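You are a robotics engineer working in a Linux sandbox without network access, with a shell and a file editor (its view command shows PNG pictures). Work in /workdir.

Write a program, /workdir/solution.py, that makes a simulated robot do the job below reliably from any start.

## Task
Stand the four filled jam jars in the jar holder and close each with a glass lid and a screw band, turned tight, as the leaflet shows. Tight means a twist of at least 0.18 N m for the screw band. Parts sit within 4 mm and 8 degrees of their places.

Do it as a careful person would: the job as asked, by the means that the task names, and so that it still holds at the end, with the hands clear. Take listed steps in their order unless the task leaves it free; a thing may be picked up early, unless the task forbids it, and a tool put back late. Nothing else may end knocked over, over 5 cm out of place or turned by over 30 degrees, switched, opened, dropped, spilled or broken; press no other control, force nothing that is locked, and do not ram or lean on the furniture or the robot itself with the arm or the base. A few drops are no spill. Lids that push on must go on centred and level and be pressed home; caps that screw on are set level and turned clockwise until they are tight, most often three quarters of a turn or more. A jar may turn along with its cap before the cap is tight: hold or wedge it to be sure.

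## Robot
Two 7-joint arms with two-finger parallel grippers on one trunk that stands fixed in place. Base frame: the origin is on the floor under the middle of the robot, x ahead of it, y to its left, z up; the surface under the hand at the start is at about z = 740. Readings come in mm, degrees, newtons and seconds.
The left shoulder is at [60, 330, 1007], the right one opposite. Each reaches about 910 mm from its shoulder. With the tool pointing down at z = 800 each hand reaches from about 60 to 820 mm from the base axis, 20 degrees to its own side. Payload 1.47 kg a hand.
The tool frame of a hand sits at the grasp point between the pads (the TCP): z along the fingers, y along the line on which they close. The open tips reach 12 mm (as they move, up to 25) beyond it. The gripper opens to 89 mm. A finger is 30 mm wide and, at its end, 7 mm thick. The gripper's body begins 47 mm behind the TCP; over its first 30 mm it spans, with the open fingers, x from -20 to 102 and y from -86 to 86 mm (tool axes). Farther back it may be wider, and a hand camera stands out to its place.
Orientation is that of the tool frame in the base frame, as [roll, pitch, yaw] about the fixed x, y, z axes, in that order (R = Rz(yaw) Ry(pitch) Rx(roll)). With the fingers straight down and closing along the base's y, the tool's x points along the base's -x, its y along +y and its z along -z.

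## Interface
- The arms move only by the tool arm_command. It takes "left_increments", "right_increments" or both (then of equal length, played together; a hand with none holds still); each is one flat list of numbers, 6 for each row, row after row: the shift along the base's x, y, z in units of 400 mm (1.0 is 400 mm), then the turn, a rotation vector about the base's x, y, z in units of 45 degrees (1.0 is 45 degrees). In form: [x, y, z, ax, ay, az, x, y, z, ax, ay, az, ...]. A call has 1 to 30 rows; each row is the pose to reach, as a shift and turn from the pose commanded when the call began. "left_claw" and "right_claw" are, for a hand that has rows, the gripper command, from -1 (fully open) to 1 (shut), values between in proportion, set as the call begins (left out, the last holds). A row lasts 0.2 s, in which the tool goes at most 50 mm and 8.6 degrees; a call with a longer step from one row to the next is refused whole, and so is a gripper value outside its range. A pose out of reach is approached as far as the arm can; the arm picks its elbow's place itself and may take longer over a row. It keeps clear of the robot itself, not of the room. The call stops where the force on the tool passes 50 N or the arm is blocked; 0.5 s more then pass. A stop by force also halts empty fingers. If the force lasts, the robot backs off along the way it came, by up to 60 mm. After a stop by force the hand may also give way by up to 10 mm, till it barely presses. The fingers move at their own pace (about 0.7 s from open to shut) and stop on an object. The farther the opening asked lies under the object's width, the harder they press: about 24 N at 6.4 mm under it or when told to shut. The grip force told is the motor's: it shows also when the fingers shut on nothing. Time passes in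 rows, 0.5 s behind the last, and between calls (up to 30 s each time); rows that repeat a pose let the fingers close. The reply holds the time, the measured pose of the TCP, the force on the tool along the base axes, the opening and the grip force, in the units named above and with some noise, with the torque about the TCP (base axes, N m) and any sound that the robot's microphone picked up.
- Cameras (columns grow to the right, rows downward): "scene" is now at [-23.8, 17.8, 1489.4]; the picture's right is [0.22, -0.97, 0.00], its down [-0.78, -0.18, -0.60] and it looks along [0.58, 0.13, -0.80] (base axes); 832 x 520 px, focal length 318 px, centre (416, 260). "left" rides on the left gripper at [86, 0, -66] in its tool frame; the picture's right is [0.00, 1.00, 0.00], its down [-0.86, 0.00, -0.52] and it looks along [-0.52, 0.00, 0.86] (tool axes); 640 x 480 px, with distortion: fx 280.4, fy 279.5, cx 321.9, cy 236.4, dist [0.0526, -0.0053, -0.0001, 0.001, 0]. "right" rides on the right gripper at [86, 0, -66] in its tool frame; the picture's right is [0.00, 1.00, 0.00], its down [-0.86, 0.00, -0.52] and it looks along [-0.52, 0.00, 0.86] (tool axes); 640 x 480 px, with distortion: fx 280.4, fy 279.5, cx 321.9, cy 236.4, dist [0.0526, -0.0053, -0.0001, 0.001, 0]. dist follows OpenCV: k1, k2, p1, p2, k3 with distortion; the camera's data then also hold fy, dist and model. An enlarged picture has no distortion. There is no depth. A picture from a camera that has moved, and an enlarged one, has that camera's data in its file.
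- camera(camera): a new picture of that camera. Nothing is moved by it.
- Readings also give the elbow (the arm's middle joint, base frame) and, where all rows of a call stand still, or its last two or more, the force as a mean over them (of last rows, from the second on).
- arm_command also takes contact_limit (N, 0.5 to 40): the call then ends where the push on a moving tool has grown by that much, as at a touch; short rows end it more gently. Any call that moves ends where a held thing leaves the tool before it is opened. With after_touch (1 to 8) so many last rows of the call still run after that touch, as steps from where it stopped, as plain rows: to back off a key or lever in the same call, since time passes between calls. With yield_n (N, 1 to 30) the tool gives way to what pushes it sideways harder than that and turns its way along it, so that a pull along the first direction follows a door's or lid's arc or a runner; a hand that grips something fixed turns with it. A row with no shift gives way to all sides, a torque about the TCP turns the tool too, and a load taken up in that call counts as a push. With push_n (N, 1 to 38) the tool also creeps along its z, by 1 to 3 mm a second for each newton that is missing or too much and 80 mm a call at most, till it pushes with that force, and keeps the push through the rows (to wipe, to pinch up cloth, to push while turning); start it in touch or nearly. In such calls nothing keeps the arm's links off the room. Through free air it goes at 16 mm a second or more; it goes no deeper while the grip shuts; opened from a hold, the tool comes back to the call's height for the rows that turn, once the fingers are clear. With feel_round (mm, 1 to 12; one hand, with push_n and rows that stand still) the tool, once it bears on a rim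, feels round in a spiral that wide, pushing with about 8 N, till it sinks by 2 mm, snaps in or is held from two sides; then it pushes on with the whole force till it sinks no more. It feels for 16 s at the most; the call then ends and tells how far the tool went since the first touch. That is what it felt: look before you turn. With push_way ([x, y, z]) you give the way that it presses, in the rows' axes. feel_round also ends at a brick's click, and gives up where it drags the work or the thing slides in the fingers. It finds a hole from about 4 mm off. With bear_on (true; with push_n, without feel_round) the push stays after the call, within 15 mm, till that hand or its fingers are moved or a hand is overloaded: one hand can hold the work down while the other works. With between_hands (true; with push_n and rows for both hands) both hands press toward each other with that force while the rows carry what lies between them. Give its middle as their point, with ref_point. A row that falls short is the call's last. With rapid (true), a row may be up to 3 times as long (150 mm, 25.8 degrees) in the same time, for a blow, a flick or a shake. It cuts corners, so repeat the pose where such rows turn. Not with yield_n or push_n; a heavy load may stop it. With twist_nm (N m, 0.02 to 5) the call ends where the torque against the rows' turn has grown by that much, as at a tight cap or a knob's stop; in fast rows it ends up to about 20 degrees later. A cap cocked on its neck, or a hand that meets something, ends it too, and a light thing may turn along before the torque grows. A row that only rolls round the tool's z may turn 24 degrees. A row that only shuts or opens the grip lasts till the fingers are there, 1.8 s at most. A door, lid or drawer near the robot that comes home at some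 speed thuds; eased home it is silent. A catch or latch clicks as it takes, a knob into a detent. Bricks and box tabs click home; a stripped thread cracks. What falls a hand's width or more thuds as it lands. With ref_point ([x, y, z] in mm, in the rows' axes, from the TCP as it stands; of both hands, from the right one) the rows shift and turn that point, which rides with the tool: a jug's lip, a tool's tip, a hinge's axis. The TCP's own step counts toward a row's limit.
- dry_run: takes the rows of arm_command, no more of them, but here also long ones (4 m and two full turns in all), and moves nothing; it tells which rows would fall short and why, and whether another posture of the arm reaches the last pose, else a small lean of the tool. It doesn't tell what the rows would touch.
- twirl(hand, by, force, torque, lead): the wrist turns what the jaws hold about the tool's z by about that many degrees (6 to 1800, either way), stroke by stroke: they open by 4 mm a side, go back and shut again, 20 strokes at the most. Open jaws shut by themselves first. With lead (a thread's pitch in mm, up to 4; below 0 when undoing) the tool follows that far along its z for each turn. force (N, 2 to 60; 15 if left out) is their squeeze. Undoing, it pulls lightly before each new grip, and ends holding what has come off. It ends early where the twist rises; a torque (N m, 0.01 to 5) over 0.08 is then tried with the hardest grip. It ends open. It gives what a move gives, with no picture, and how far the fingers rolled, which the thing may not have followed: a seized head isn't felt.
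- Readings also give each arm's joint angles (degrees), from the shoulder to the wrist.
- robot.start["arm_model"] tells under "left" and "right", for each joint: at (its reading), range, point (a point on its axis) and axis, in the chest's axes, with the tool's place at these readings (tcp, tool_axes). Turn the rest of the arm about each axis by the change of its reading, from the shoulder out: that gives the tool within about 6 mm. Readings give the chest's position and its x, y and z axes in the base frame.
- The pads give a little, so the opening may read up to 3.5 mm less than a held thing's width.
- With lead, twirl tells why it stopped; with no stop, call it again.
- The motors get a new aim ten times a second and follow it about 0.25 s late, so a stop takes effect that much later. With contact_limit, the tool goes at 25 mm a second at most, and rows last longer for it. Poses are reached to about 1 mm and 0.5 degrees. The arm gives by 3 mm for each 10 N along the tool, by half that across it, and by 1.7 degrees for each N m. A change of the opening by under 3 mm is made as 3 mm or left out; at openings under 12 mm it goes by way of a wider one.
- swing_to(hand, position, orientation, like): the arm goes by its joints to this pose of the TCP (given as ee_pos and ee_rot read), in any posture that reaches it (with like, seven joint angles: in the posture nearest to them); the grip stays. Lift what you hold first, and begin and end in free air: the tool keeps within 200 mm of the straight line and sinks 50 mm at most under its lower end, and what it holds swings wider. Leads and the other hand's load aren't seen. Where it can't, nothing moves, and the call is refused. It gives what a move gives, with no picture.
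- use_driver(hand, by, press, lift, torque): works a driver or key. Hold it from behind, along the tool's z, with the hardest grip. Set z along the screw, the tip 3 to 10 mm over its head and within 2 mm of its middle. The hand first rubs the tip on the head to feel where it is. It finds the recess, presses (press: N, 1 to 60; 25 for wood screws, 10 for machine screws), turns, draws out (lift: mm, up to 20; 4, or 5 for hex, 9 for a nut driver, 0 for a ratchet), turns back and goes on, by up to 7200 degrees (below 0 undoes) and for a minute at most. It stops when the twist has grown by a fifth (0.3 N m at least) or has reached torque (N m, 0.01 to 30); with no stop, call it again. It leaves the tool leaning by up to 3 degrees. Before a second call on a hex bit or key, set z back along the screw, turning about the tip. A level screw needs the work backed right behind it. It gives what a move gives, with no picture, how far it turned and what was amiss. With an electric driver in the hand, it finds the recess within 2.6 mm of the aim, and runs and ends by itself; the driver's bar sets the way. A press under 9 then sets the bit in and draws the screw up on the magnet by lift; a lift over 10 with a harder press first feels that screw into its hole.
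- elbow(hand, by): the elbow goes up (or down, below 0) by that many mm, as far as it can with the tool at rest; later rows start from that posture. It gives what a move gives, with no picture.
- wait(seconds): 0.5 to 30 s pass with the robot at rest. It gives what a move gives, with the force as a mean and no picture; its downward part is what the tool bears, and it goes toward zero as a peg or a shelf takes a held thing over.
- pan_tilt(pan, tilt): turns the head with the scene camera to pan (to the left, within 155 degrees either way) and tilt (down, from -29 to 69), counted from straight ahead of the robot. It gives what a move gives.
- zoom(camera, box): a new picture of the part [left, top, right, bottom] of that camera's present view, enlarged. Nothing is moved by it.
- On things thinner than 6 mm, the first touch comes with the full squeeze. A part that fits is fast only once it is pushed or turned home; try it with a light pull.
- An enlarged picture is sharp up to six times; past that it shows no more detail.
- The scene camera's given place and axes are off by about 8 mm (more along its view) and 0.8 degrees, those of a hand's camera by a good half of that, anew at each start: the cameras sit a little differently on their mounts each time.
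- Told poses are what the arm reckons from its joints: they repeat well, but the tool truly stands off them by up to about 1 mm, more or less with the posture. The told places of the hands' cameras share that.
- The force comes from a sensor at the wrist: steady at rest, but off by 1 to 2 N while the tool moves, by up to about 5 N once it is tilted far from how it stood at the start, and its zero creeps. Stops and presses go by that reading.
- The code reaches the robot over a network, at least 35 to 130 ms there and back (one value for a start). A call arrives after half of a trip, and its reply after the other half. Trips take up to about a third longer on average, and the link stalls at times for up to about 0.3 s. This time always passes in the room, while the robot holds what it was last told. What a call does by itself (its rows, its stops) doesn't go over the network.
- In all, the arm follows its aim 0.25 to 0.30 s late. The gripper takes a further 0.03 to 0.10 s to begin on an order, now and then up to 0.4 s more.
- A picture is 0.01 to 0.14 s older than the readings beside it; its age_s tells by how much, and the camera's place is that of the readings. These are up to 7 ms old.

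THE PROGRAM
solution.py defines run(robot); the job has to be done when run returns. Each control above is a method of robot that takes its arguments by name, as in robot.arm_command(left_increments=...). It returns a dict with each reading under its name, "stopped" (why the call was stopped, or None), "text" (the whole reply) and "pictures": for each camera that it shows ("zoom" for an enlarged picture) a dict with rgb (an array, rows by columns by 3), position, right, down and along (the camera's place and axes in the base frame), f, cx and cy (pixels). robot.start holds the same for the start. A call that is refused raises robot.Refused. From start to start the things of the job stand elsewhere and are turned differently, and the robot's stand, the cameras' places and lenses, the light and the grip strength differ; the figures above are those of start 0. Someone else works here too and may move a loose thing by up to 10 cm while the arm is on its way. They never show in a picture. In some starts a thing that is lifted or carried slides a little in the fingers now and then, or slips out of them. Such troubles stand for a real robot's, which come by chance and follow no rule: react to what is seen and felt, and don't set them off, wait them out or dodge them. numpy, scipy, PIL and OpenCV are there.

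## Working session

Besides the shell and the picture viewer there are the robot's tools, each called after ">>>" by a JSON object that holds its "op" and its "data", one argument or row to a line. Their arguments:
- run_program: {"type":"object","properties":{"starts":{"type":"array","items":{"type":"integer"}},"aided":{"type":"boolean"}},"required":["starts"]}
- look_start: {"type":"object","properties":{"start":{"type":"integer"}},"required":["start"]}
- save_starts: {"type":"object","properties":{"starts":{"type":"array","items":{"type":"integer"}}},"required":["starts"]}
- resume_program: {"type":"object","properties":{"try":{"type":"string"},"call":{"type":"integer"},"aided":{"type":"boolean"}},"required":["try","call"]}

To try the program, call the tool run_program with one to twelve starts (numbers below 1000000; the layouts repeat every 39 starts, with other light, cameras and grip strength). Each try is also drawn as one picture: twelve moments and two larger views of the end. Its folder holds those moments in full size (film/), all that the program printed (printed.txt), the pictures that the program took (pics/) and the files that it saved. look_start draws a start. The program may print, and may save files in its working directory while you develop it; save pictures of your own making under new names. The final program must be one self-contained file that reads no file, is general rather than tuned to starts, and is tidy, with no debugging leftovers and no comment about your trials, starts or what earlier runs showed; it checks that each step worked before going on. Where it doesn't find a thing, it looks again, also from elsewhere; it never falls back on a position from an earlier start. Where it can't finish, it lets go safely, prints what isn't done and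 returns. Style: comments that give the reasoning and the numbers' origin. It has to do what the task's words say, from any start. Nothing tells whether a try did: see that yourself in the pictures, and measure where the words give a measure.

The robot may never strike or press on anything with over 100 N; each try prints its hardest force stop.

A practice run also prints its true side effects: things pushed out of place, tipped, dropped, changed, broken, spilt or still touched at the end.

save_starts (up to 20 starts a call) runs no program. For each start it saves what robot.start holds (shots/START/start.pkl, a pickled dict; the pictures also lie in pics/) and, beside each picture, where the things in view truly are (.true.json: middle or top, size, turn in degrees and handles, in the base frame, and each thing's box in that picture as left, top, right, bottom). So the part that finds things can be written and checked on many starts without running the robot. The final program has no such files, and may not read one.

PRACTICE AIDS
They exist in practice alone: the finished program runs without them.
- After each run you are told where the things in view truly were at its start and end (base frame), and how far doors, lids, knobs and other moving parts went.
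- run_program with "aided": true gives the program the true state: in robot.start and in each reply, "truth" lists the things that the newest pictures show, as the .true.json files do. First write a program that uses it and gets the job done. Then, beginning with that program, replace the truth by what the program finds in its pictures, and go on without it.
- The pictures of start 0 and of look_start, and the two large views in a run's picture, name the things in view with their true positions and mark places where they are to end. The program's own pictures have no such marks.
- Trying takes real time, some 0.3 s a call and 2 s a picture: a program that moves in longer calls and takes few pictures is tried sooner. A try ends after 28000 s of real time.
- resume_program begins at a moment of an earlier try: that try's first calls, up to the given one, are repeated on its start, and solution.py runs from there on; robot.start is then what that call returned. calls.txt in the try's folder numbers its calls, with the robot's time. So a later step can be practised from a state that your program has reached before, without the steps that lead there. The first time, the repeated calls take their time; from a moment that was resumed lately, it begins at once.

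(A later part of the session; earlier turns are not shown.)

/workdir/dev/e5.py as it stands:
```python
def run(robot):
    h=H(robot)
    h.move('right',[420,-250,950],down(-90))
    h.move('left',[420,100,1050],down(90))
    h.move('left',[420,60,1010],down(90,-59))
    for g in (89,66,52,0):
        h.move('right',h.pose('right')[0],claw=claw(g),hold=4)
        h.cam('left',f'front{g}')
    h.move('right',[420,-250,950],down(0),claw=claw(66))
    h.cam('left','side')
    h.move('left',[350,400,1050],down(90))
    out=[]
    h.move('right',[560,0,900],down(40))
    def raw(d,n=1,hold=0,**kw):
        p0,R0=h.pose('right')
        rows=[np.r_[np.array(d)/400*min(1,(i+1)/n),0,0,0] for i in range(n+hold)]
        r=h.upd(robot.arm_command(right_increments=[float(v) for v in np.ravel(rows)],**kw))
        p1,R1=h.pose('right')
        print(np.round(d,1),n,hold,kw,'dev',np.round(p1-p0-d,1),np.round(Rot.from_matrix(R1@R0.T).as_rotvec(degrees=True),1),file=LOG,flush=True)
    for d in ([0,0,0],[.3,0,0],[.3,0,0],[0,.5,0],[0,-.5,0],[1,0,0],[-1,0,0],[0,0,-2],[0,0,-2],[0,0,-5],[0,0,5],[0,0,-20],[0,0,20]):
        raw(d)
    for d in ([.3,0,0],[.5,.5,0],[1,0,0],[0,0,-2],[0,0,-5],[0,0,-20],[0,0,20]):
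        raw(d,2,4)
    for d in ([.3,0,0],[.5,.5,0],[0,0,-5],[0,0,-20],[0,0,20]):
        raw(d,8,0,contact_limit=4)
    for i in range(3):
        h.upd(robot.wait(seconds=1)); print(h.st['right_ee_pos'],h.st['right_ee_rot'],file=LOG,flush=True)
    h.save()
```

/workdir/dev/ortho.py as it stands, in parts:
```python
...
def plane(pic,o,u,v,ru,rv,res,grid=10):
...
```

```bash
cd /workdir; d=$(ls -d runs/* | tail -1); tail -28 $d/log.txt | cut -c1-150; cat > dev/t.py <<EOF
import pickle, numpy as np, cv2, sys
sys.path.insert(0,'dev')
from ortho import *
L={n:(p,s) for n,p,s in pickle.load(open('$d/log.pkl','rb'))}
ims=[plane(L[n][0],L[n][1]['right_ee_pos'],[1,0,0],[0,0,-1],(-120,120),(-300,40),.7,20) for n in ('front89','front66','front0','side')]
cv2.imwrite('out/g.png',np.hstack(ims))
EOF
python3 dev/t.py
```

```text
[0 0 0] 1 0 {} dev [0. 0. 0.] [0. 0. 0.]
[0.3 0.  0. ] 1 0 {} dev [-0.3 -0.1  0. ] [0. 0. 0.]
[0.3 0.  0. ] 1 0 {} dev [-0.3  0.   0. ] [0. 0. 0.]
[0.  0.5 0. ] 1 0 {} dev [-0.1  0.9 -0.2] [0. 0. 0.]
[ 0.  -0.5  0. ] 1 0 {} dev [0.  0.5 0. ] [0. 0. 0.]
[1 0 0] 1 0 {} dev [-0.1 -0.1  0.9] [0. 0. 0.]
[-1  0  0] 1 0 {} dev [ 0.  -1.1 -1. ] [0. 0. 0.]
[ 0  0 -2] 1 0 {} dev [-0.1  0.8  1. ] [0. 0. 0.]
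[ 0  0 -2] 1 0 {} dev [ 0.1  0.2 -0.1] [ 0.   0.  -0.5]
[ 0  0 -5] 1 0 {} dev [-0.9 -0.1  5.1] [0. 0. 0.]
[0 0 5] 1 0 {} dev [0.  0.1 0.4] [-0.1  0.  -0. ]
[  0   0 -20] 1 0 {} dev [-1.2  1.2  9.2] [-0.4  0.3 -0. ]
[ 0  0 20] 1 0 {} dev [-0.2 -0.4  0.2] [ 0.2 -0.1  0. ]
[0.3 0.  0. ] 2 4 {} dev [0.9 0.1 0. ] [ 0.1 -0.  -0. ]
[0.5 0.5 0. ] 2 4 {} dev [-0.5 -0.5  0. ] [0. 0. 0.]
[1 0 0] 2 4 {} dev [ 0.   0.2 -0.2] [0. 0. 0.]
[ 0  0 -2] 2 4 {} dev [ 0.1 -0.1  0.2] [0. 0. 0.]
[ 0  0 -5] 2 4 {} dev [-0.1  0.1 -0.1] [-0.1  0.   0. ]
[  0   0 -20] 2 4 {} dev [-1.3  1.3  1.2] [-0.4  0.1 -0.5]
[ 0  0 20] 2 4 {} dev [ 1.  -1.1 -0.6] [0.5 0.1 0.6]
[0.3 0.  0. ] 8 0 {'contact_limit': 4} dev [ 0.7 -0.2 -0.1] [0. 0. 0.]
[0.5 0.5 0. ] 8 0 {'contact_limit': 4} dev [-0.5 -0.5  0. ] [0. 0. 0.]
[ 0  0 -5] 8 0 {'contact_limit': 4} dev [ 0.1  1.  -0.3] [0. 0. 0.]
[  0   0 -20] 8 0 {'contact_limit': 4} dev [-0.9  1.2  8.4] [-0.5 -0.1 -0.5]
[ 0  0 20] 8 0 {'contact_limit': 4} dev [-0.5 -0.5  0.2] [0. 0. 0.]
[411.5, -226.5, 975.6] [179.8, -0.7, -101.9]
[411.5, -226.5, 975.6] [179.8, -0.7, -101.9]
[411.5, -226.5, 975.6] [179.8, -0.7, -101.9]
```

View /workdir/out/g.png

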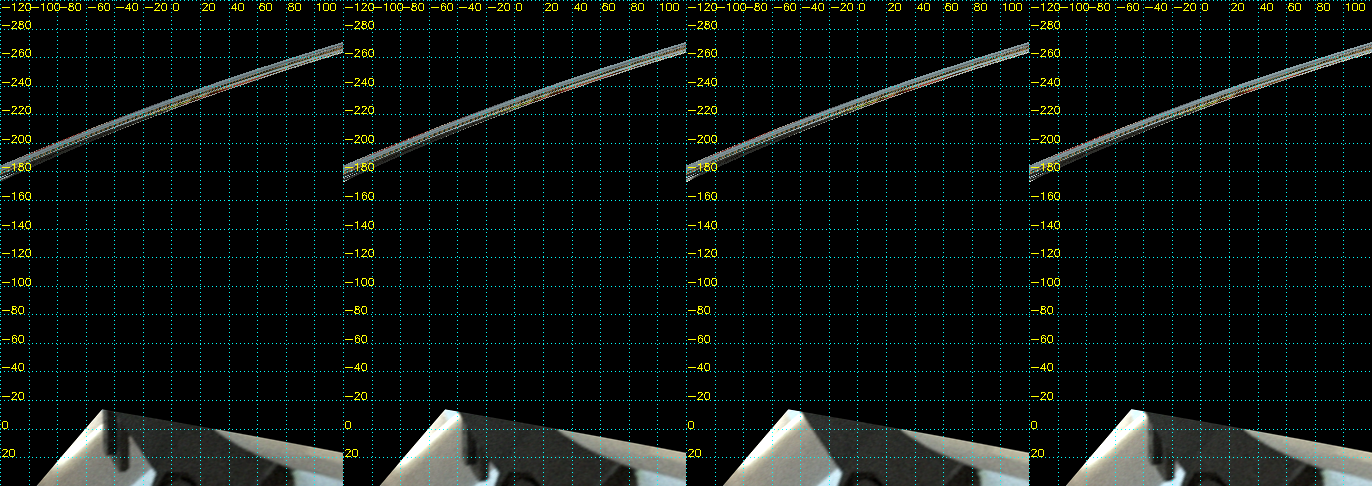

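```bash
cd /workdir; d=$(ls -d runs/* | tail -1); head -12 $d/log.txt | cut -c1-420
```

```text
move right [ 420 -250  950] err [-7.4 18.7 16.5] 11.5 q [144.3, -115.9, -36.0, 127.0, -80.4, 147.5, -175.3] F [-0.1, -0.6, 0.2] M [0.09, -0.02, 0.0] gap 88.7 0.0 None t 3.0
move left [ 420  100 1050] err [  2.   41.5 -20.8] 42.1 q [101.6, -32.7, -59.4, 119.4, -28.2, 80.1, -175.8] F [0.2, -0.3, 0.1] M [0.03, 0.03, 0.0] gap 88.7 0.1 stopped in row 8 (left hand): the arm was blocked; the commanded pose is now the measured one t 5.2
move left [ 420   60 1010] err [ 2.  66.  18.8] 70.55 q [104.0, -31.5, -60.4, 118.8, -27.9, 78.8, -175.4] F [0.0, -0.4, 0.6] M [0.04, -0.02, -0.01] gap 88.7 0.1 stopped in row 2 (left hand): the arm was blocked (forearm on something outside); the commanded pose is now the measured one t 6.9
move right [ 412.6 -231.7  967. ] err [0. 0. 0.] 0.0 q [144.2, -115.7, -36.0, 126.9, -80.3, 147.5, -175.2] F [-0.3, 0.0, 0.2] M [0.0, -0.05, -0.01] gap 88.7 0.0 None t 8.5
move right [ 412.6 -231.7  967. ] err [0. 0. 0.] 0.0 q [144.2, -115.7, -36.0, 126.9, -80.3, 147.5, -175.2] F [-0.3, 0.0, 0.2] M [-0.01, -0.05, -0.01] gap 66.1 0.1 None t 10.6
move right [ 412.6 -231.7  967. ] err [0. 0. 0.] 0.0 q [144.2, -115.7, -36.0, 126.9, -80.3, 147.5, -175.2] F [-0.2, -0.1, 0.2] M [0.02, -0.04, -0.01] gap 51.9 0.0 None t 12.5
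move right [ 412.6 -231.7  967. ] err [0. 0. 0.] 0.0 q [144.2, -115.7, -36.0, 126.9, -80.3, 147.5, -175.2] F [-0.3, 0.0, 0.2] M [0.0, -0.06, -0.01] gap 0.0 22.5 None t 14.7
move right [ 420 -250  950] err [-7.6 18.4 16.9] 101.5 q [144.2, -115.7, -36.1, 126.9, -80.3, 147.4, -175.3] F [-0.3, -0.1, 0.1] M [0.01, -0.06, 0.0] gap 66.1 0.3 None t 15.6
move left [ 350  400 1050] err [  68.6 -278.5  -18.4] 39.33 q [106.3, -32.7, -60.4, 118.4, -29.8, 80.1, -175.1] F [-0.4, -0.1, 0.1] M [0.02, -0.04, 0.0] gap 88.7 0.1 stopped in row 2 (left hand): the arm was blocked (forearm on something outside); the commanded pose is now the measured one t 17.7
move right [560   0 900] err [-147.6 -230.4   67.5] 141.0 q [144.3, -115.6, -36.2, 126.9, -80.3, 147.3, -175.7] F [-0.4, 0.0, 0.0] M [0.01, -0.06, 0.0] gap 66.1 0.1 None t 18.5
[0 0 0] 1 0 {} dev [0. 0. 0.] [0. 0. 0.]
[0.3 0.  0. ] 1 0 {} dev [-0.3 -0.1  0. ] [0. 0. 0.]
```

```bash
cd /workdir; cat > dev/base0.py <<'EOF'
import time, pickle, math, json
import numpy as np, cv2
from scipy.spatial.transform import Rotation as Rot
LOG=open('log.txt','w')
def down(yaw, tilt=0): return Rot.from_euler('xyz',[180,-tilt,yaw],degrees=True).as_matrix()
def claw(g): return float(np.clip(1-2*g/89,-1,1))
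def wrap(a): return (a+180)%360-180
def heading(h,p): return math.degrees(math.atan2(p[1]-(330 if h=='left' else -330),p[0]-60))
class H:
    def __init__(s,robot):
        s.r=robot; s.st=dict(robot.start); s.log=[]; s.T={}
    def upd(s,r):
        s.st.update({k:v for k,v in r.items() if k!='pictures'})
        for t in r.get('truth',[]): s.T[(t['name'],tuple(t['centre']))]=t
        return r
    def pose(s,h):
        return np.array(s.st[h+'_ee_pos']),Rot.from_euler('xyz',s.st[h+'_ee_rot'],degrees=True).as_matrix()
    def park(s,hand):
        k=1 if hand=='left' else -1
        s.upd(s.r.swing_to(hand=hand,position=[300,k*400,1120],orientation=[180,0,-k*60],like=[-16,-40,0,125,0,95,-76]))
    def move(s,h,p,yaw=None,tilt=None,step=45,rot=8,claw=None,hold=0,**kw):
        p0,R0=s.pose(h); e=s.st[h+'_ee_rot']; p=np.array(p,float)
        y0=heading(h,p0)+wrap(e[2]-heading(h,p0)); t0=-e[1]
        y1=y0 if yaw is None else heading(h,p)+wrap(yaw-heading(h,p)); t1=t0 if tilt is None else tilt
        d=p-p0
        n=max(1,int(math.ceil(max(np.linalg.norm(d)/step,np.hypot(y1-y0,t1-t0)/rot))))
        if n+hold>30:
            s.move(h,p0+d/2,(y0+y1)/2,(t0+t1)/2,step,rot,claw)
            return s.move(h,p,y1,t1,step,rot,claw,hold,**kw)
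        rows=[]
        for i in range(n+hold):
            f=min(1,(i+1)/n)
            rows.append(np.r_[d*f/400,Rot.from_matrix(down(y0+f*(y1-y0),t0+f*(t1-t0))@R0.T).as_rotvec(degrees=True)/45])
        a={h+'_increments':[float(v) for v in np.ravel(rows)]}
        if claw is not None: a[h+'_claw']=claw
        r=s.upd(s.r.arm_command(**a,**kw))
        p1,R1=s.pose(h)
        print('move',h,np.round(p,1),'err',np.round(p1-p,1),round(float(np.degrees(Rot.from_matrix(R1@down(y1,t1).T).magnitude())),2),'q',r[h+'_joint angles'],'F',r[h+'_ft_force'],'M',r[h+'_moment'],'gap',r[h+'_finger_gap'],r[h+'_finger_force'],r['stopped'],'t',r['t'],file=LOG,flush=True)
        return r
    def keep(s,name,pic):
        s.log.append((name,dict(pic),{k:v for k,v in s.st.items() if k not in('pictures','arm_model')}))
    def cam(s,c,name=''):
        r=s.upd(s.r.camera(camera=c)); s.keep(name or c,r['pictures'][c]); return r['pictures'][c]
    def zoom(s,c,box,name=''):
        r=s.upd(s.r.zoom(camera=c,box=[float(b) for b in box])); s.keep(name or c+'z',r['pictures']['zoom']); return r['pictures']['zoom']
    def save(s): pickle.dump(s.log,open('log.pkl','wb')); json.dump(list(s.T.values()),open('truth.json','w'))
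def proj(pic,P):
    d=np.array(P)-pic['position']; z=d@pic['along']
    return pic['cx']+pic['f']*(d@pic['right'])/z, pic['cy']+pic['f']*(d@pic['down'])/z, z
def zoomat(h,c,P,size,name=''):
    pic=h.cam(c,name)
    u,v,z=proj(pic,P); r=pic['f']*size/z
    return h.zoom(c,[max(0,u-r*4/3),max(0,v-r),min(640,u+r*4/3),min(480,v+r)],name+'z')
EOF
python3 - <<'EOF'
s=open('/workdir/dev/e5.py').read()
s=s.replace("    h=H(robot)\n","    h=H(robot); h.park('left'); h.park('right')\n").replace("down(-90)","-90,0").replace("down(90,-59)","90,-59").replace("down(90)","90,0").replace("down(0)","0,0").replace("down(40)","40,0")
open('/workdir/dev/e5.py','w').write(s)
EOF
cat dev/base0.py dev/e5.py > solution.py
```

```text
(no output)
```

>>> {"op": "run_program", "data": {
  "starts": [1]
}}

```text
start 1: the program ran to its end; ended at 73 s after 46 calls; force stops 0; side effects: none; picture: runs/008_start1/film.png
truly, at the start (base frame, mm): filled jam jar middle [425.0, 141.0, 777.0], turned 140.0 degrees; glass jar lid middle [564.0, -246.0, 748.0], turned -55.0 degrees; filled jam jar middle [633.0, 256.0, 777.0], turned -82.0 degrees; glass jar lid middle [651.0, -244.0, 748.0], turned -118.0 degrees; filled jam jar middle [666.0, 74.0, 777.0], turned 152.0 degrees; glass jar lid middle [424.0, -67.0, 748.0], turned -138.0 degrees; filled jam jar middle [484.0, 324.0, 777.0], turned 118.0 degrees; glass jar lid middle [718.0, -52.0, 748.0], turned -71.0 degrees; screw band middle [583.0, -342.0, 750.0], turned -40.0 degrees; screw band middle [315.0, -114.0, 750.0], turned 50.0 degrees; screw band middle [289.0, -257.0, 750.0], turned -178.0 degrees; screw band middle [808.0, -325.0, 750.0], turned -84.0 degrees
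truly, at the end (base frame, mm): filled jam jar middle [425.0, 141.0, 777.0], turned 140.0 degrees; glass jar lid middle [564.0, -246.0, 748.0], turned -55.0 degrees; filled jam jar middle [633.0, 256.0, 777.0], turned -82.0 degrees; glass jar lid middle [651.0, -244.0, 748.0], turned -118.0 degrees; filled jam jar middle [666.0, 74.0, 777.0], turned 152.0 degrees; glass jar lid middle [424.0, -67.0, 748.0], turned -138.0 degrees; filled jam jar middle [484.0, 324.0, 777.0], turned 118.0 degrees; glass jar lid middle [718.0, -52.0, 748.0], turned -71.0 degrees; screw band middle [583.0, -342.0, 750.0], turned -40.0 degrees; screw band middle [315.0, -114.0, 750.0], turned 50.0 degrees; screw band middle [289.0, -257.0, 750.0], turned -178.0 degrees; screw band middle [808.0, -325.0, 750.0], turned -84.0 degrees; jar closing leaflet middle [878.0, -27.0, 873.0], turned -91.0 degrees
```

```bash
cd /workdir; d=$(ls -d runs/* | tail -1); head -10 $d/log.txt | cut -c1-120;  tail -28 $d/log.txt | cut -c1-150; sed -i "s#runs/[0-9a-z_]*#$d#" dev/t.py; python3 dev/t.py
```

```text
move right [ 420. -250.  950.] err [ 1.  -0.2 -0.4] 0.22 q [-52.9, -36.1, 57.1, 136.5, 31.9, 68.4, 75.4] F [-0.3, 0.0, 0
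move left [ 419.6  166.1 1037.5] err [ 0.1 -0.2 -0.1] 0.31 q [38.4, -17.1, -12.2, 122.5, -3.6, 73.7, -8.0] F [-0.2, 0.1,
move left [ 420.  100. 1050.] err [-0.2 -0.2 -0.4] 0.17 q [29.6, -10.1, 2.8, 114.1, 0.4, 76.0, 122.1] F [-0.4, -0.4, 0.2
move left [ 420.   60. 1010.] err [-0.4 -0.2  0.3] 0.32 q [38.5, -15.6, -21.9, 140.5, 66.7, 56.4, 64.9] F [3.6, 2.5, 0.9
move right [ 420.8 -250.3  949.8] err [0.  0.  0.1] 0.14 q [-52.7, -36.1, 56.9, 136.6, 31.9, 68.4, 75.2] F [-0.2, -0.1, 
move right [ 420.8 -250.3  949.9] err [0.1 0.  0. ] 0.41 q [-53.1, -35.7, 57.2, 136.1, 31.5, 68.8, 75.4] F [-0.3, -0.2, 
move right [ 420.9 -250.3  949.9] err [-0.1  0.   0. ] 0.14 q [-52.7, -36.1, 56.9, 136.6, 31.9, 68.4, 75.2] F [-0.3, -0.
move right [ 420.8 -250.3  949.9] err [0. 0. 0.] 0.1 q [-52.7, -36.1, 56.9, 136.6, 31.9, 68.4, 75.2] F [-0.3, -0.3, 0.0]
move right [ 420. -250.  950.] err [ 0.2 -0.1 -0.5] 0.24 q [-33.9, -25.4, 42.2, 138.0, 19.0, 62.5, -3.4] F [-0.1, -0.3, 
move left [ 350.  400. 1050.] err [-0.5  0.7 -0.1] 0.5 q [7.3, -37.7, -15.5, 135.0, -9.2, 81.4, 86.3] F [0.0, -0.6, 0.2]
[0 0 0] 1 0 {} dev [0.2 0.  1.1] [ 0.1 -0.1 -0.1]
[0.3 0.  0. ] 1 0 {} dev [-0.4  0.  -0.1] [0. 0. 0.]
[0.3 0.  0. ] 1 0 {} dev [ 0.8 -0.1 -0.2] [0. 0. 0.]
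[0.  0.5 0. ] 1 0 {} dev [ 0.  -0.5  0.1] [0. 0. 0.]
[ 0.  -0.5  0. ] 1 0 {} dev [-0.1  0.5  0. ] [0. 0. 0.]
[1 0 0] 1 0 {} dev [-0.2 -0.1  0. ] [0. 0. 0.]
[-1  0  0] 1 0 {} dev [0.3 0.2 0.1] [0. 0. 0.]
[ 0  0 -2] 1 0 {} dev [ 0.  -0.2 -0.3] [0. 0. 0.]
[ 0  0 -2] 1 0 {} dev [-0.1  0.2  0.5] [0. 0. 0.]
[ 0  0 -5] 1 0 {} dev [ 0.   0.  -0.3] [0. 0. 0.]
[0 0 5] 1 0 {} dev [ 0.1 -0.1  0.1] [0. 0. 0.]
[  0   0 -20] 1 0 {} dev [-0.7  0.2  0.3] [0. 0. 0.]
[ 0  0 20] 1 0 {} dev [ 0.3 -0.1 -0.1] [0. 0. 0.]
[0.3 0.  0. ] 2 4 {} dev [-0.3 -0.1 -0.1] [0. 0. 0.]
[0.5 0.5 0. ] 2 4 {} dev [ 0.6 -0.4 -0.2] [0. 0. 0.]
[1 0 0] 2 4 {} dev [-0.1  0.   0.1] [0. 0. 0.]
[ 0  0 -2] 2 4 {} dev [ 0.4  0.4 -0.3] [0. 0. 0.]
[ 0  0 -5] 2 4 {} dev [ 0.  -0.1  0.5] [0. 0. 0.]
[  0   0 -20] 2 4 {} dev [-1.2  0.   0.3] [0. 0. 0.]
[ 0  0 20] 2 4 {} dev [ 0.9  0.  -0.2] [0. 0. 0.]
[0.3 0.  0. ] 8 0 {'contact_limit': 4} dev [-0.4  0.  -0.1] [0. 0. 0.]
[0.5 0.5 0. ] 8 0 {'contact_limit': 4} dev [ 0.2 -0.4  0.2] [0. 0. 0.]
[ 0  0 -5] 8 0 {'contact_limit': 4} dev [ 0.1 -0.1  0.2] [0. 0. 0.]
[  0   0 -20] 8 0 {'contact_limit': 4} dev [ 0.   0.7 -0.4] [0. 0. 0.]
[ 0  0 20] 8 0 {'contact_limit': 4} dev [-0.3 -0.1 -0.3] [0. 0. 0.]
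[563.0, 1.2, 883.6] [-180.0, 0.1, 40.2]
[563.0, 1.2, 883.6] [-180.0, 0.1, 40.2]
[563.0, 1.2, 883.6] [-180.0, 0.1, 40.2]
```

View /workdir/out/g.png

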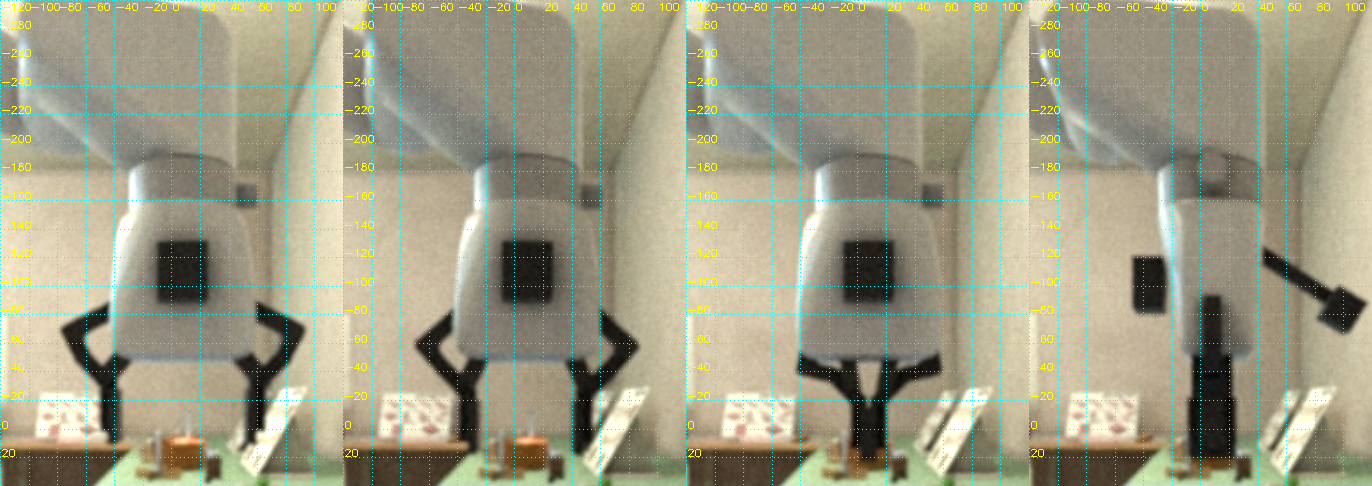

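```bash
cd /workdir; cat > dev/e6.py <<'EOF'
import random
def run(robot):
    h=H(robot); h.upd(robot.start); h.park('left'); h.park('right')
    h.upd(robot.pan_tilt(pan=0,tilt=52))
    pic=h.cam('scene')
    for P in ([430,270,740],[430,-230,740],[760,300,740],[760,-260,740]):
        u,v,z=proj(pic,P); a=pic['f']*340/z
        h.zoom('scene',[u-a,v-a*.625,u+a,v+a*.625],'tile')
    T=list(h.T.values())
    rnd=random.Random(int(T[0]['centre'][0]))
    for hand,names in (('left',['filled jam jar']),('right',['glass jar lid','screw band'])):
        for t in T:
            c=t['centre']
            if t['name'] in names and np.hypot(c[0]-60,c[1]-(330 if hand=='left' else -330))<700 and (hand=='left' or rnd.random()<.75):
                z=890 if hand=='left' else 870
                yaw=heading(hand,c)+rnd.choice([-1,1])*rnd.uniform(100 if c[0]>640 else 0,145)
                if c[1]>330: yaw=-abs(yaw)
                h.move(hand,[c[0]+rnd.uniform(-10,10),c[1]+rnd.uniform(-10,10),z],yaw,0,claw=claw(70))
                zoomat(h,hand,c,60 if hand=='left' else 45,t['name'])
        h.move(hand,[400,300 if hand=='left' else -300,1000])
        h.park(hand)
    h.save()
EOF
cat dev/base0.py dev/e6.py > solution.py
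```

```text
(no output)
```

>>> {"op": "run_program", "data": {
  "starts": [2,3,7,8,9,10,11,15],
  "aided": true
}}

```text
start 2: the program ran to its end; ended at 46 s after 36 calls; force stops 0; side effects: none; picture: runs/009_start2/film.png
truly, at the start (base frame, mm): filled jam jar middle [337.0, 245.0, 777.0], turned -170.0 degrees; glass jar lid middle [394.0, -19.0, 748.0], turned 92.0 degrees; filled jam jar middle [507.0, 268.0, 777.0], turned 8.0 degrees; glass jar lid middle [728.0, 112.0, 748.0], turned -112.0 degrees; filled jam jar middle [641.0, 293.0, 777.0], turned -86.0 degrees; glass jar lid middle [565.0, -65.0, 748.0], turned -28.0 degrees; filled jam jar middle [699.0, 390.0, 777.0], turned 92.0 degrees; glass jar lid middle [398.0, 63.0, 748.0], turned 82.0 degrees; screw band middle [621.0, -142.0, 750.0], turned -169.0 degrees; screw band middle [471.0, -145.0, 750.0], turned -44.0 degrees; screw band middle [809.0, -158.0, 750.0], turned -10.0 degrees; screw band middle [723.0, -90.0, 750.0], turned 138.0 degrees; sound rhubarb stick middle [537.0, -292.0, 757.0], turned 3.0 degrees; blemished rhubarb stick middle [537.0, -346.0, 757.0], turned -2.0 degrees
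truly, at the end (base frame, mm): filled jam jar middle [337.0, 245.0, 777.0], turned -170.0 degrees; glass jar lid middle [394.0, -19.0, 748.0], turned 92.0 degrees; filled jam jar middle [507.0, 268.0, 777.0], turned 8.0 degrees; glass jar lid middle [728.0, 112.0, 748.0], turned -112.0 degrees; filled jam jar middle [641.0, 293.0, 777.0], turned -86.0 degrees; glass jar lid middle [565.0, -65.0, 748.0], turned -28.0 degrees; filled jam jar middle [699.0, 390.0, 777.0], turned 92.0 degrees; glass jar lid middle [398.0, 63.0, 748.0], turned 82.0 degrees; screw band middle [621.0, -142.0, 750.0], turned -169.0 degrees; screw band middle [471.0, -145.0, 750.0], turned -44.0 degrees; screw band middle [809.0, -158.0, 750.0], turned -10.0 degrees; screw band middle [723.0, -90.0, 750.0], turned 138.0 degrees; sound rhubarb stick middle [537.0, -400.0, 757.0], turned 3.0 degrees; blemished rhubarb stick middle [537.0, -346.0, 757.0], turned -2.0 degrees; sound rhubarb stick middle [537.0, -454.0, 757.0], turned -3.0 degrees; sound rhubarb stick middle [537.0, -292.0, 757.0], turned 3.0 degrees

start 3: the program ran to its end; ended at 46 s after 35 calls; force stops 0; side effects: none; picture: runs/009_start3/film.png
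truly, at the start (base frame, mm): filled jam jar middle [512.0, 244.0, 777.0], turned 18.0 degrees; glass jar lid middle [543.0, 146.0, 748.0], turned 45.0 degrees; filled jam jar middle [627.0, 214.0, 777.0], turned 6.0 degrees; glass jar lid middle [650.0, -243.0, 748.0], turned -4.0 degrees; filled jam jar middle [773.0, 23.0, 777.0], turned 61.0 degrees; glass jar lid middle [655.0, 130.0, 748.0], turned 46.0 degrees; filled jam jar middle [738.0, 259.0, 777.0], turned 62.0 degrees; glass jar lid middle [783.0, 140.0, 748.0], turned 55.0 degrees; screw band middle [574.0, -272.0, 750.0], turned -100.0 degrees; screw band middle [489.0, -27.0, 750.0], turned -127.0 degrees; screw band middle [775.0, -221.0, 750.0], turned -84.0 degrees; screw band middle [759.0, -127.0, 750.0], turned 55.0 degrees; sound rhubarb stick middle [587.0, -392.0, 757.0], turned 3.0 degrees; blemished rhubarb stick middle [587.0, -446.0, 757.0], turned -2.0 degrees
truly, at the end (base frame, mm): filled jam jar middle [512.0, 244.0, 777.0], turned 18.0 degrees; glass jar lid middle [543.0, 146.0, 748.0], turned 45.0 degrees; filled jam jar middle [627.0, 214.0, 777.0], turned 6.0 degrees; glass jar lid middle [650.0, -243.0, 748.0], turned -4.0 degrees; filled jam jar middle [773.0, 23.0, 777.0], turned 61.0 degrees; glass jar lid middle [655.0, 130.0, 748.0], turned 46.0 degrees; filled jam jar middle [692.0, 319.0, 777.0], turned 64.0 degrees; glass jar lid middle [783.0, 140.0, 748.0], turned 55.0 degrees; screw band middle [574.0, -272.0, 750.0], turned -100.0 degrees; screw band middle [489.0, -27.0, 750.0], turned -127.0 degrees; screw band middle [775.0, -221.0, 750.0], turned -84.0 degrees; screw band middle [759.0, -127.0, 750.0], turned 55.0 degrees

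start 7: the program ran to its end; ended at 49 s after 33 calls; force stops 0; side effects: none; picture: runs/009_start7/film.png
truly, at the start (base frame, mm): filled jam jar middle [624.0, 94.0, 777.0], turned 180.0 degrees; glass jar lid middle [396.0, -108.0, 748.0], turned 113.0 degrees; filled jam jar middle [392.0, 139.0, 777.0], turned 104.0 degrees; glass jar lid middle [476.0, 13.0, 748.0], turned -118.0 degrees; filled jam jar middle [779.0, -67.0, 777.0], turned 94.0 degrees; glass jar lid middle [470.0, -178.0, 748.0], turned 105.0 degrees; filled jam jar middle [573.0, 256.0, 777.0], turned 148.0 degrees; glass jar lid middle [789.0, -145.0, 748.0], turned 122.0 degrees; screw band middle [595.0, -282.0, 750.0], turned 177.0 degrees; screw band middle [716.0, -291.0, 750.0], turned 110.0 degrees; screw band middle [690.0, -201.0, 750.0], turned 142.0 degrees; screw band middle [803.0, -357.0, 750.0], turned 97.0 degrees; sound rhubarb stick middle [587.0, -604.0, 757.0], turned -3.0 degrees; sound rhubarb stick middle [587.0, -550.0, 757.0], turned 4.0 degrees; sound rhubarb stick middle [587.0, -658.0, 757.0], turned -1.0 degrees; blemished rhubarb stick middle [587.0, -496.0, 757.0], turned -2.0 degrees
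truly, at the end (base frame, mm): filled jam jar middle [624.0, 94.0, 777.0], turned 180.0 degrees; glass jar lid middle [396.0, -108.0, 748.0], turned 113.0 degrees; filled jam jar middle [392.0, 139.0, 777.0], turned 104.0 degrees; glass jar lid middle [476.0, 13.0, 748.0], turned -118.0 degrees; filled jam jar middle [779.0, -67.0, 777.0], turned 94.0 degrees; glass jar lid middle [470.0, -178.0, 748.0], turned 105.0 degrees; filled jam jar middle [573.0, 256.0, 777.0], turned 148.0 degrees; glass jar lid middle [789.0, -145.0, 748.0], turned 122.0 degrees; screw band middle [595.0, -282.0, 750.0], turned 177.0 degrees; screw band middle [716.0, -291.0, 750.0], turned 110.0 degrees; screw band middle [690.0, -201.0, 750.0], turned 142.0 degrees; screw band middle [803.0, -357.0, 750.0], turned 97.0 degrees

start 8: the program ran to its end; ended at 56 s after 40 calls; force stops 0; side effects: none; picture: runs/009_start8/film.png
truly, at the start (base frame, mm): filled jam jar middle [616.0, 230.0, 777.0], turned -78.0 degrees; glass jar lid middle [912.0, -244.0, 748.0], turned -115.0 degrees; filled jam jar middle [457.0, 141.0, 777.0], turned -81.0 degrees; glass jar lid middle [608.0, -197.0, 748.0], turned -147.0 degrees; filled jam jar middle [708.0, 176.0, 777.0], turned -98.0 degrees; glass jar lid middle [473.0, -124.0, 748.0], turned -13.0 degrees; filled jam jar middle [749.0, 333.0, 777.0], turned 22.0 degrees; glass jar lid middle [785.0, 5.0, 748.0], turned 151.0 degrees; screw band middle [436.0, -39.0, 750.0], turned -133.0 degrees; screw band middle [598.0, -278.0, 750.0], turned 62.0 degrees; screw band middle [487.0, -290.0, 750.0], turned 108.0 degrees; screw band middle [769.0, -176.0, 750.0], turned -70.0 degrees; sound rhubarb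 stick middle [587.0, -392.0, 757.0], turned 3.0 degrees; blemished rhubarb stick middle [587.0, -446.0, 757.0], turned -2.0 degrees; sound rhubarb stick middle [587.0, -500.0, 757.0], turned 4.0 degrees; sound rhubarb stick middle [713.0, -392.0, 757.0], turned 0.0 degrees
truly, at the end (base frame, mm): filled jam jar middle [616.0, 230.0, 777.0], turned -78.0 degrees; glass jar lid middle [912.0, -244.0, 748.0], turned -115.0 degrees; filled jam jar middle [457.0, 141.0, 777.0], turned -81.0 degrees; glass jar lid middle [608.0, -197.0, 748.0], turned -147.0 degrees; filled jam jar middle [708.0, 176.0, 777.0], turned -98.0 degrees; glass jar lid middle [473.0, -124.0, 748.0], turned -13.0 degrees; filled jam jar middle [749.0, 333.0, 777.0], turned 22.0 degrees; glass jar lid middle [785.0, 5.0, 748.0], turned 151.0 degrees; screw band middle [436.0, -39.0, 750.0], turned -133.0 degrees; screw band middle [598.0, -278.0, 750.0], turned 62.0 degrees; screw band middle [487.0, -290.0, 750.0], turned 108.0 degrees; screw band middle [769.0, -176.0, 750.0], turned -70.0 degrees

start 9: the program ran to its end; ended at 52 s after 39 calls; force stops 0; side effects: none; picture: runs/009_start9/film.png
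truly, at the start (base frame, mm): filled jam jar middle [654.0, 246.0, 777.0], turned 104.0 degrees; glass jar lid middle [724.0, 8.0, 748.0], turned -66.0 degrees; filled jam jar middle [347.0, 331.0, 777.0], turned 72.0 degrees; glass jar lid middle [413.0, -231.0, 748.0], turned -114.0 degrees; filled jam jar middle [578.0, 374.0, 777.0], turned 47.0 degrees; glass jar lid middle [686.0, -112.0, 748.0], turned 39.0 degrees; filled jam jar middle [414.0, 28.0, 777.0], turned -124.0 degrees; glass jar lid middle [718.0, 136.0, 748.0], turned 38.0 degrees; screw band middle [545.0, -220.0, 750.0], turned 42.0 degrees; screw band middle [322.0, 25.0, 750.0], turned -10.0 degrees; screw band middle [698.0, -245.0, 750.0], turned -16.0 degrees; screw band middle [789.0, -228.0, 750.0], turned 142.0 degrees; sound rhubarb stick middle [537.0, -342.0, 757.0], turned 3.0 degrees; blemished rhubarb stick middle [537.0, -396.0, 757.0], turned -2.0 degrees; sound rhubarb stick middle [663.0, -342.0, 757.0], turned 0.0 degrees; sound rhubarb stick middle [537.0, -450.0, 757.0], turned 4.0 degrees
truly, at the end (base frame, mm): filled jam jar middle [654.0, 246.0, 777.0], turned 104.0 degrees; glass jar lid middle [724.0, 8.0, 748.0], turned -66.0 degrees; filled jam jar middle [347.0, 331.0, 777.0], turned 72.0 degrees; glass jar lid middle [413.0, -231.0, 748.0], turned -114.0 degrees; filled jam jar middle [578.0, 374.0, 777.0], turned 47.0 degrees; glass jar lid middle [686.0, -112.0, 748.0], turned 39.0 degrees; filled jam jar middle [414.0, 28.0, 777.0], turned -124.0 degrees; glass jar lid middle [718.0, 136.0, 748.0], turned 38.0 degrees; screw band middle [545.0, -220.0, 750.0], turned 42.0 degrees; screw band middle [322.0, 25.0, 750.0], turned -10.0 degrees; screw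 band middle [698.0, -245.0, 750.0], turned -16.0 degrees; screw band middle [789.0, -228.0, 750.0], turned 142.0 degrees; blemished rhubarb stick middle [537.0, -396.0, 757.0], turned -2.0 degrees; sound rhubarb stick middle [537.0, -450.0, 757.0], turned 4.0 degrees; sound rhubarb stick middle [537.0, -342.0, 757.0], turned 3.0 degrees; sound rhubarb stick middle [537.0, -504.0, 757.0], turned -3.0 degrees

start 10: the program ran to its end; ended at 51 s after 37 calls; force stops 0; side effects: none; picture: runs/009_start10/film.png
truly, at the start (base frame, mm): filled jam jar middle [526.0, 345.0, 777.0], turned 117.0 degrees; glass jar lid middle [387.0, 84.0, 748.0], turned -112.0 degrees; filled jam jar middle [743.0, 448.0, 777.0], turned 167.0 degrees; glass jar lid middle [723.0, 17.0, 748.0], turned -159.0 degrees; filled jam jar middle [713.0, 179.0, 777.0], turned 109.0 degrees; glass jar lid middle [590.0, -84.0, 748.0], turned 0.0 degrees; filled jam jar middle [649.0, 295.0, 777.0], turned -106.0 degrees; glass jar lid middle [502.0, 247.0, 748.0], turned -20.0 degrees; screw band middle [513.0, -77.0, 750.0], turned -69.0 degrees; screw band middle [407.0, -129.0, 750.0], turned 89.0 degrees; screw band middle [543.0, -203.0, 750.0], turned -114.0 degrees; screw band middle [725.0, -186.0, 750.0], turned 85.0 degrees; sound rhubarb stick middle [537.0, -292.0, 757.0], turned 3.0 degrees; blemished rhubarb stick middle [537.0, -346.0, 757.0], turned -2.0 degrees; sound rhubarb stick middle [663.0, -292.0, 757.0], turned 0.0 degrees; sound rhubarb stick middle [537.0, -400.0, 757.0], turned 4.0 degrees
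truly, at the end (base frame, mm): filled jam jar middle [526.0, 345.0, 777.0], turned 117.0 degrees; glass jar lid middle [387.0, 84.0, 748.0], turned -112.0 degrees; filled jam jar middle [743.0, 448.0, 777.0], turned 167.0 degrees; glass jar lid middle [723.0, 17.0, 748.0], turned -159.0 degrees; filled jam jar middle [713.0, 179.0, 777.0], turned 109.0 degrees; glass jar lid middle [590.0, -84.0, 748.0], turned 0.0 degrees; filled jam jar middle [649.0, 295.0, 777.0], turned -106.0 degrees; glass jar lid middle [502.0, 247.0, 748.0], turned -20.0 degrees; screw band middle [513.0, -77.0, 750.0], turned -69.0 degrees; screw band middle [407.0, -129.0, 750.0], turned 89.0 degrees; screw band middle [543.0, -203.0, 750.0], turned -114.0 degrees; screw band middle [725.0, -186.0, 750.0], turned 85.0 degrees; sound rhubarb stick middle [537.0, -400.0, 757.0], turned 4.0 degrees; blemished rhubarb stick middle [537.0, -346.0, 757.0], turned -2.0 degrees; sound rhubarb stick middle [537.0, -454.0, 757.0], turned -3.0 degrees; sound rhubarb stick middle [537.0, -508.0, 757.0], turned -1.0 degrees

start 11: the program ran to its end; ended at 46 s after 34 calls; force stops 0; side effects: none; picture: runs/009_start11/film.png
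truly, at the start (base frame, mm): filled jam jar middle [433.0, 129.0, 777.0], turned -29.0 degrees; glass jar lid middle [631.0, -95.0, 748.0], turned -179.0 degrees; filled jam jar middle [553.0, 316.0, 777.0], turned 94.0 degrees; glass jar lid middle [881.0, -241.0, 748.0], turned 32.0 degrees; filled jam jar middle [639.0, 190.0, 777.0], turned -78.0 degrees; glass jar lid middle [757.0, -134.0, 748.0], turned 13.0 degrees; filled jam jar middle [655.0, 393.0, 777.0], turned -46.0 degrees; glass jar lid middle [773.0, 33.0, 748.0], turned 122.0 degrees; screw band middle [380.0, -154.0, 750.0], turned -129.0 degrees; screw band middle [482.0, -109.0, 750.0], turned 104.0 degrees; screw band middle [665.0, -197.0, 750.0], turned 136.0 degrees; screw band middle [769.0, -227.0, 750.0], turned -3.0 degrees; sound rhubarb stick middle [587.0, -342.0, 757.0], turned 3.0 degrees
truly, at the end (base frame, mm): filled jam jar middle [433.0, 129.0, 777.0], turned -29.0 degrees; glass jar lid middle [631.0, -95.0, 748.0], turned -179.0 degrees; filled jam jar middle [553.0, 316.0, 777.0], turned 94.0 degrees; glass jar lid middle [881.0, -241.0, 748.0], turned 32.0 degrees; filled jam jar middle [639.0, 190.0, 777.0], turned -78.0 degrees; glass jar lid middle [757.0, -134.0, 748.0], turned 13.0 degrees; filled jam jar middle [655.0, 393.0, 777.0], turned -46.0 degrees; glass jar lid middle [773.0, 33.0, 748.0], turned 122.0 degrees; screw band middle [380.0, -154.0, 750.0], turned -129.0 degrees; screw band middle [482.0, -109.0, 750.0], turned 104.0 degrees; screw band middle [665.0, -197.0, 750.0], turned 136.0 degrees; screw band middle [769.0, -227.0, 750.0], turned -3.0 degrees

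start 15: the program ran to its end; ended at 52 s after 34 calls; force stops 0; side effects: none; picture: runs/009_start15/film.png
truly, at the start (base frame, mm): filled jam jar middle [715.0, 76.0, 777.0], turned 150.0 degrees; glass jar lid middle [443.0, -313.0, 748.0], turned 0.0 degrees; filled jam jar middle [612.0, 118.0, 777.0], turned 17.0 degrees; glass jar lid middle [444.0, -249.0, 748.0], turned -94.0 degrees; filled jam jar middle [482.0, 88.0, 777.0], turned -47.0 degrees; glass jar lid middle [832.0, -333.0, 748.0], turned -36.0 degrees; filled jam jar middle [697.0, 249.0, 777.0], turned -102.0 degrees; glass jar lid middle [591.0, -360.0, 748.0], turned -98.0 degrees; screw band middle [641.0, -278.0, 750.0], turned 97.0 degrees; screw band middle [407.0, -41.0, 750.0], turned 110.0 degrees; screw band middle [750.0, -319.0, 750.0], turned -106.0 degrees; screw band middle [726.0, -17.0, 750.0], turned 58.0 degrees; sound rhubarb stick middle [537.0, -442.0, 757.0], turned 3.0 degrees; blemished rhubarb stick middle [537.0, -496.0, 757.0], turned -2.0 degrees
truly, at the end (base frame, mm): filled jam jar middle [715.0, 76.0, 777.0], turned 150.0 degrees; glass jar lid middle [443.0, -313.0, 748.0], turned 0.0 degrees; filled jam jar middle [612.0, 118.0, 777.0], turned 17.0 degrees; glass jar lid middle [444.0, -249.0, 748.0], turned -94.0 degrees; filled jam jar middle [482.0, 88.0, 777.0], turned -47.0 degrees; glass jar lid middle [832.0, -333.0, 748.0], turned -36.0 degrees; filled jam jar middle [697.0, 249.0, 777.0], turned -102.0 degrees; glass jar lid middle [591.0, -360.0, 748.0], turned -98.0 degrees; screw band middle [641.0, -278.0, 750.0], turned 97.0 degrees; screw band middle [407.0, -41.0, 750.0], turned 110.0 degrees;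 screw band middle [750.0, -319.0, 750.0], turned -106.0 degrees; screw band middle [726.0, -17.0, 750.0], turned 58.0 degrees; sound rhubarb stick middle [537.0, -442.0, 757.0], turned 3.0 degrees; blemished rhubarb stick middle [537.0, -496.0, 757.0], turned -2.0 degrees
```

```bash
cd /workdir; ls runs; du -sh runs; df -h . | tail -1
```

```text
002_start0
003_start0
004_start0
005_start0
006_start12
007_start1
008_start1
009_start10
009_start11
009_start15
009_start2
009_start3
009_start7
009_start8
009_start9
415M	runs
/dev/vda        252G  1.9G   80G   3% /
```

```bash
cd /workdir; cat > dev/t.py <<'EOF'
import pickle, glob, numpy as np, cv2
rows=[]
for f in sorted(glob.glob('runs/009_*/log.pkl')):
    L=pickle.load(open(f,'rb')); r=[]
    for k,n in (('filled jam jarz',3),('glass jar lidz',2),('screw bandz',2)):
        ims=[p['rgb'] for m,p,s in L if m==k][:n]
        ims+= [np.zeros((480,640,3),np.uint8)]*(n-len(ims))
        r+=[cv2.resize(i[:,80:560,::-1],(190,190),interpolation=cv2.INTER_AREA) for i in ims]
    rows.append(np.hstack(r))
cv2.imwrite('out/g.png',np.vstack(rows[:7]))
EOF
python3 dev/t.py
```

```text
(no output)
```

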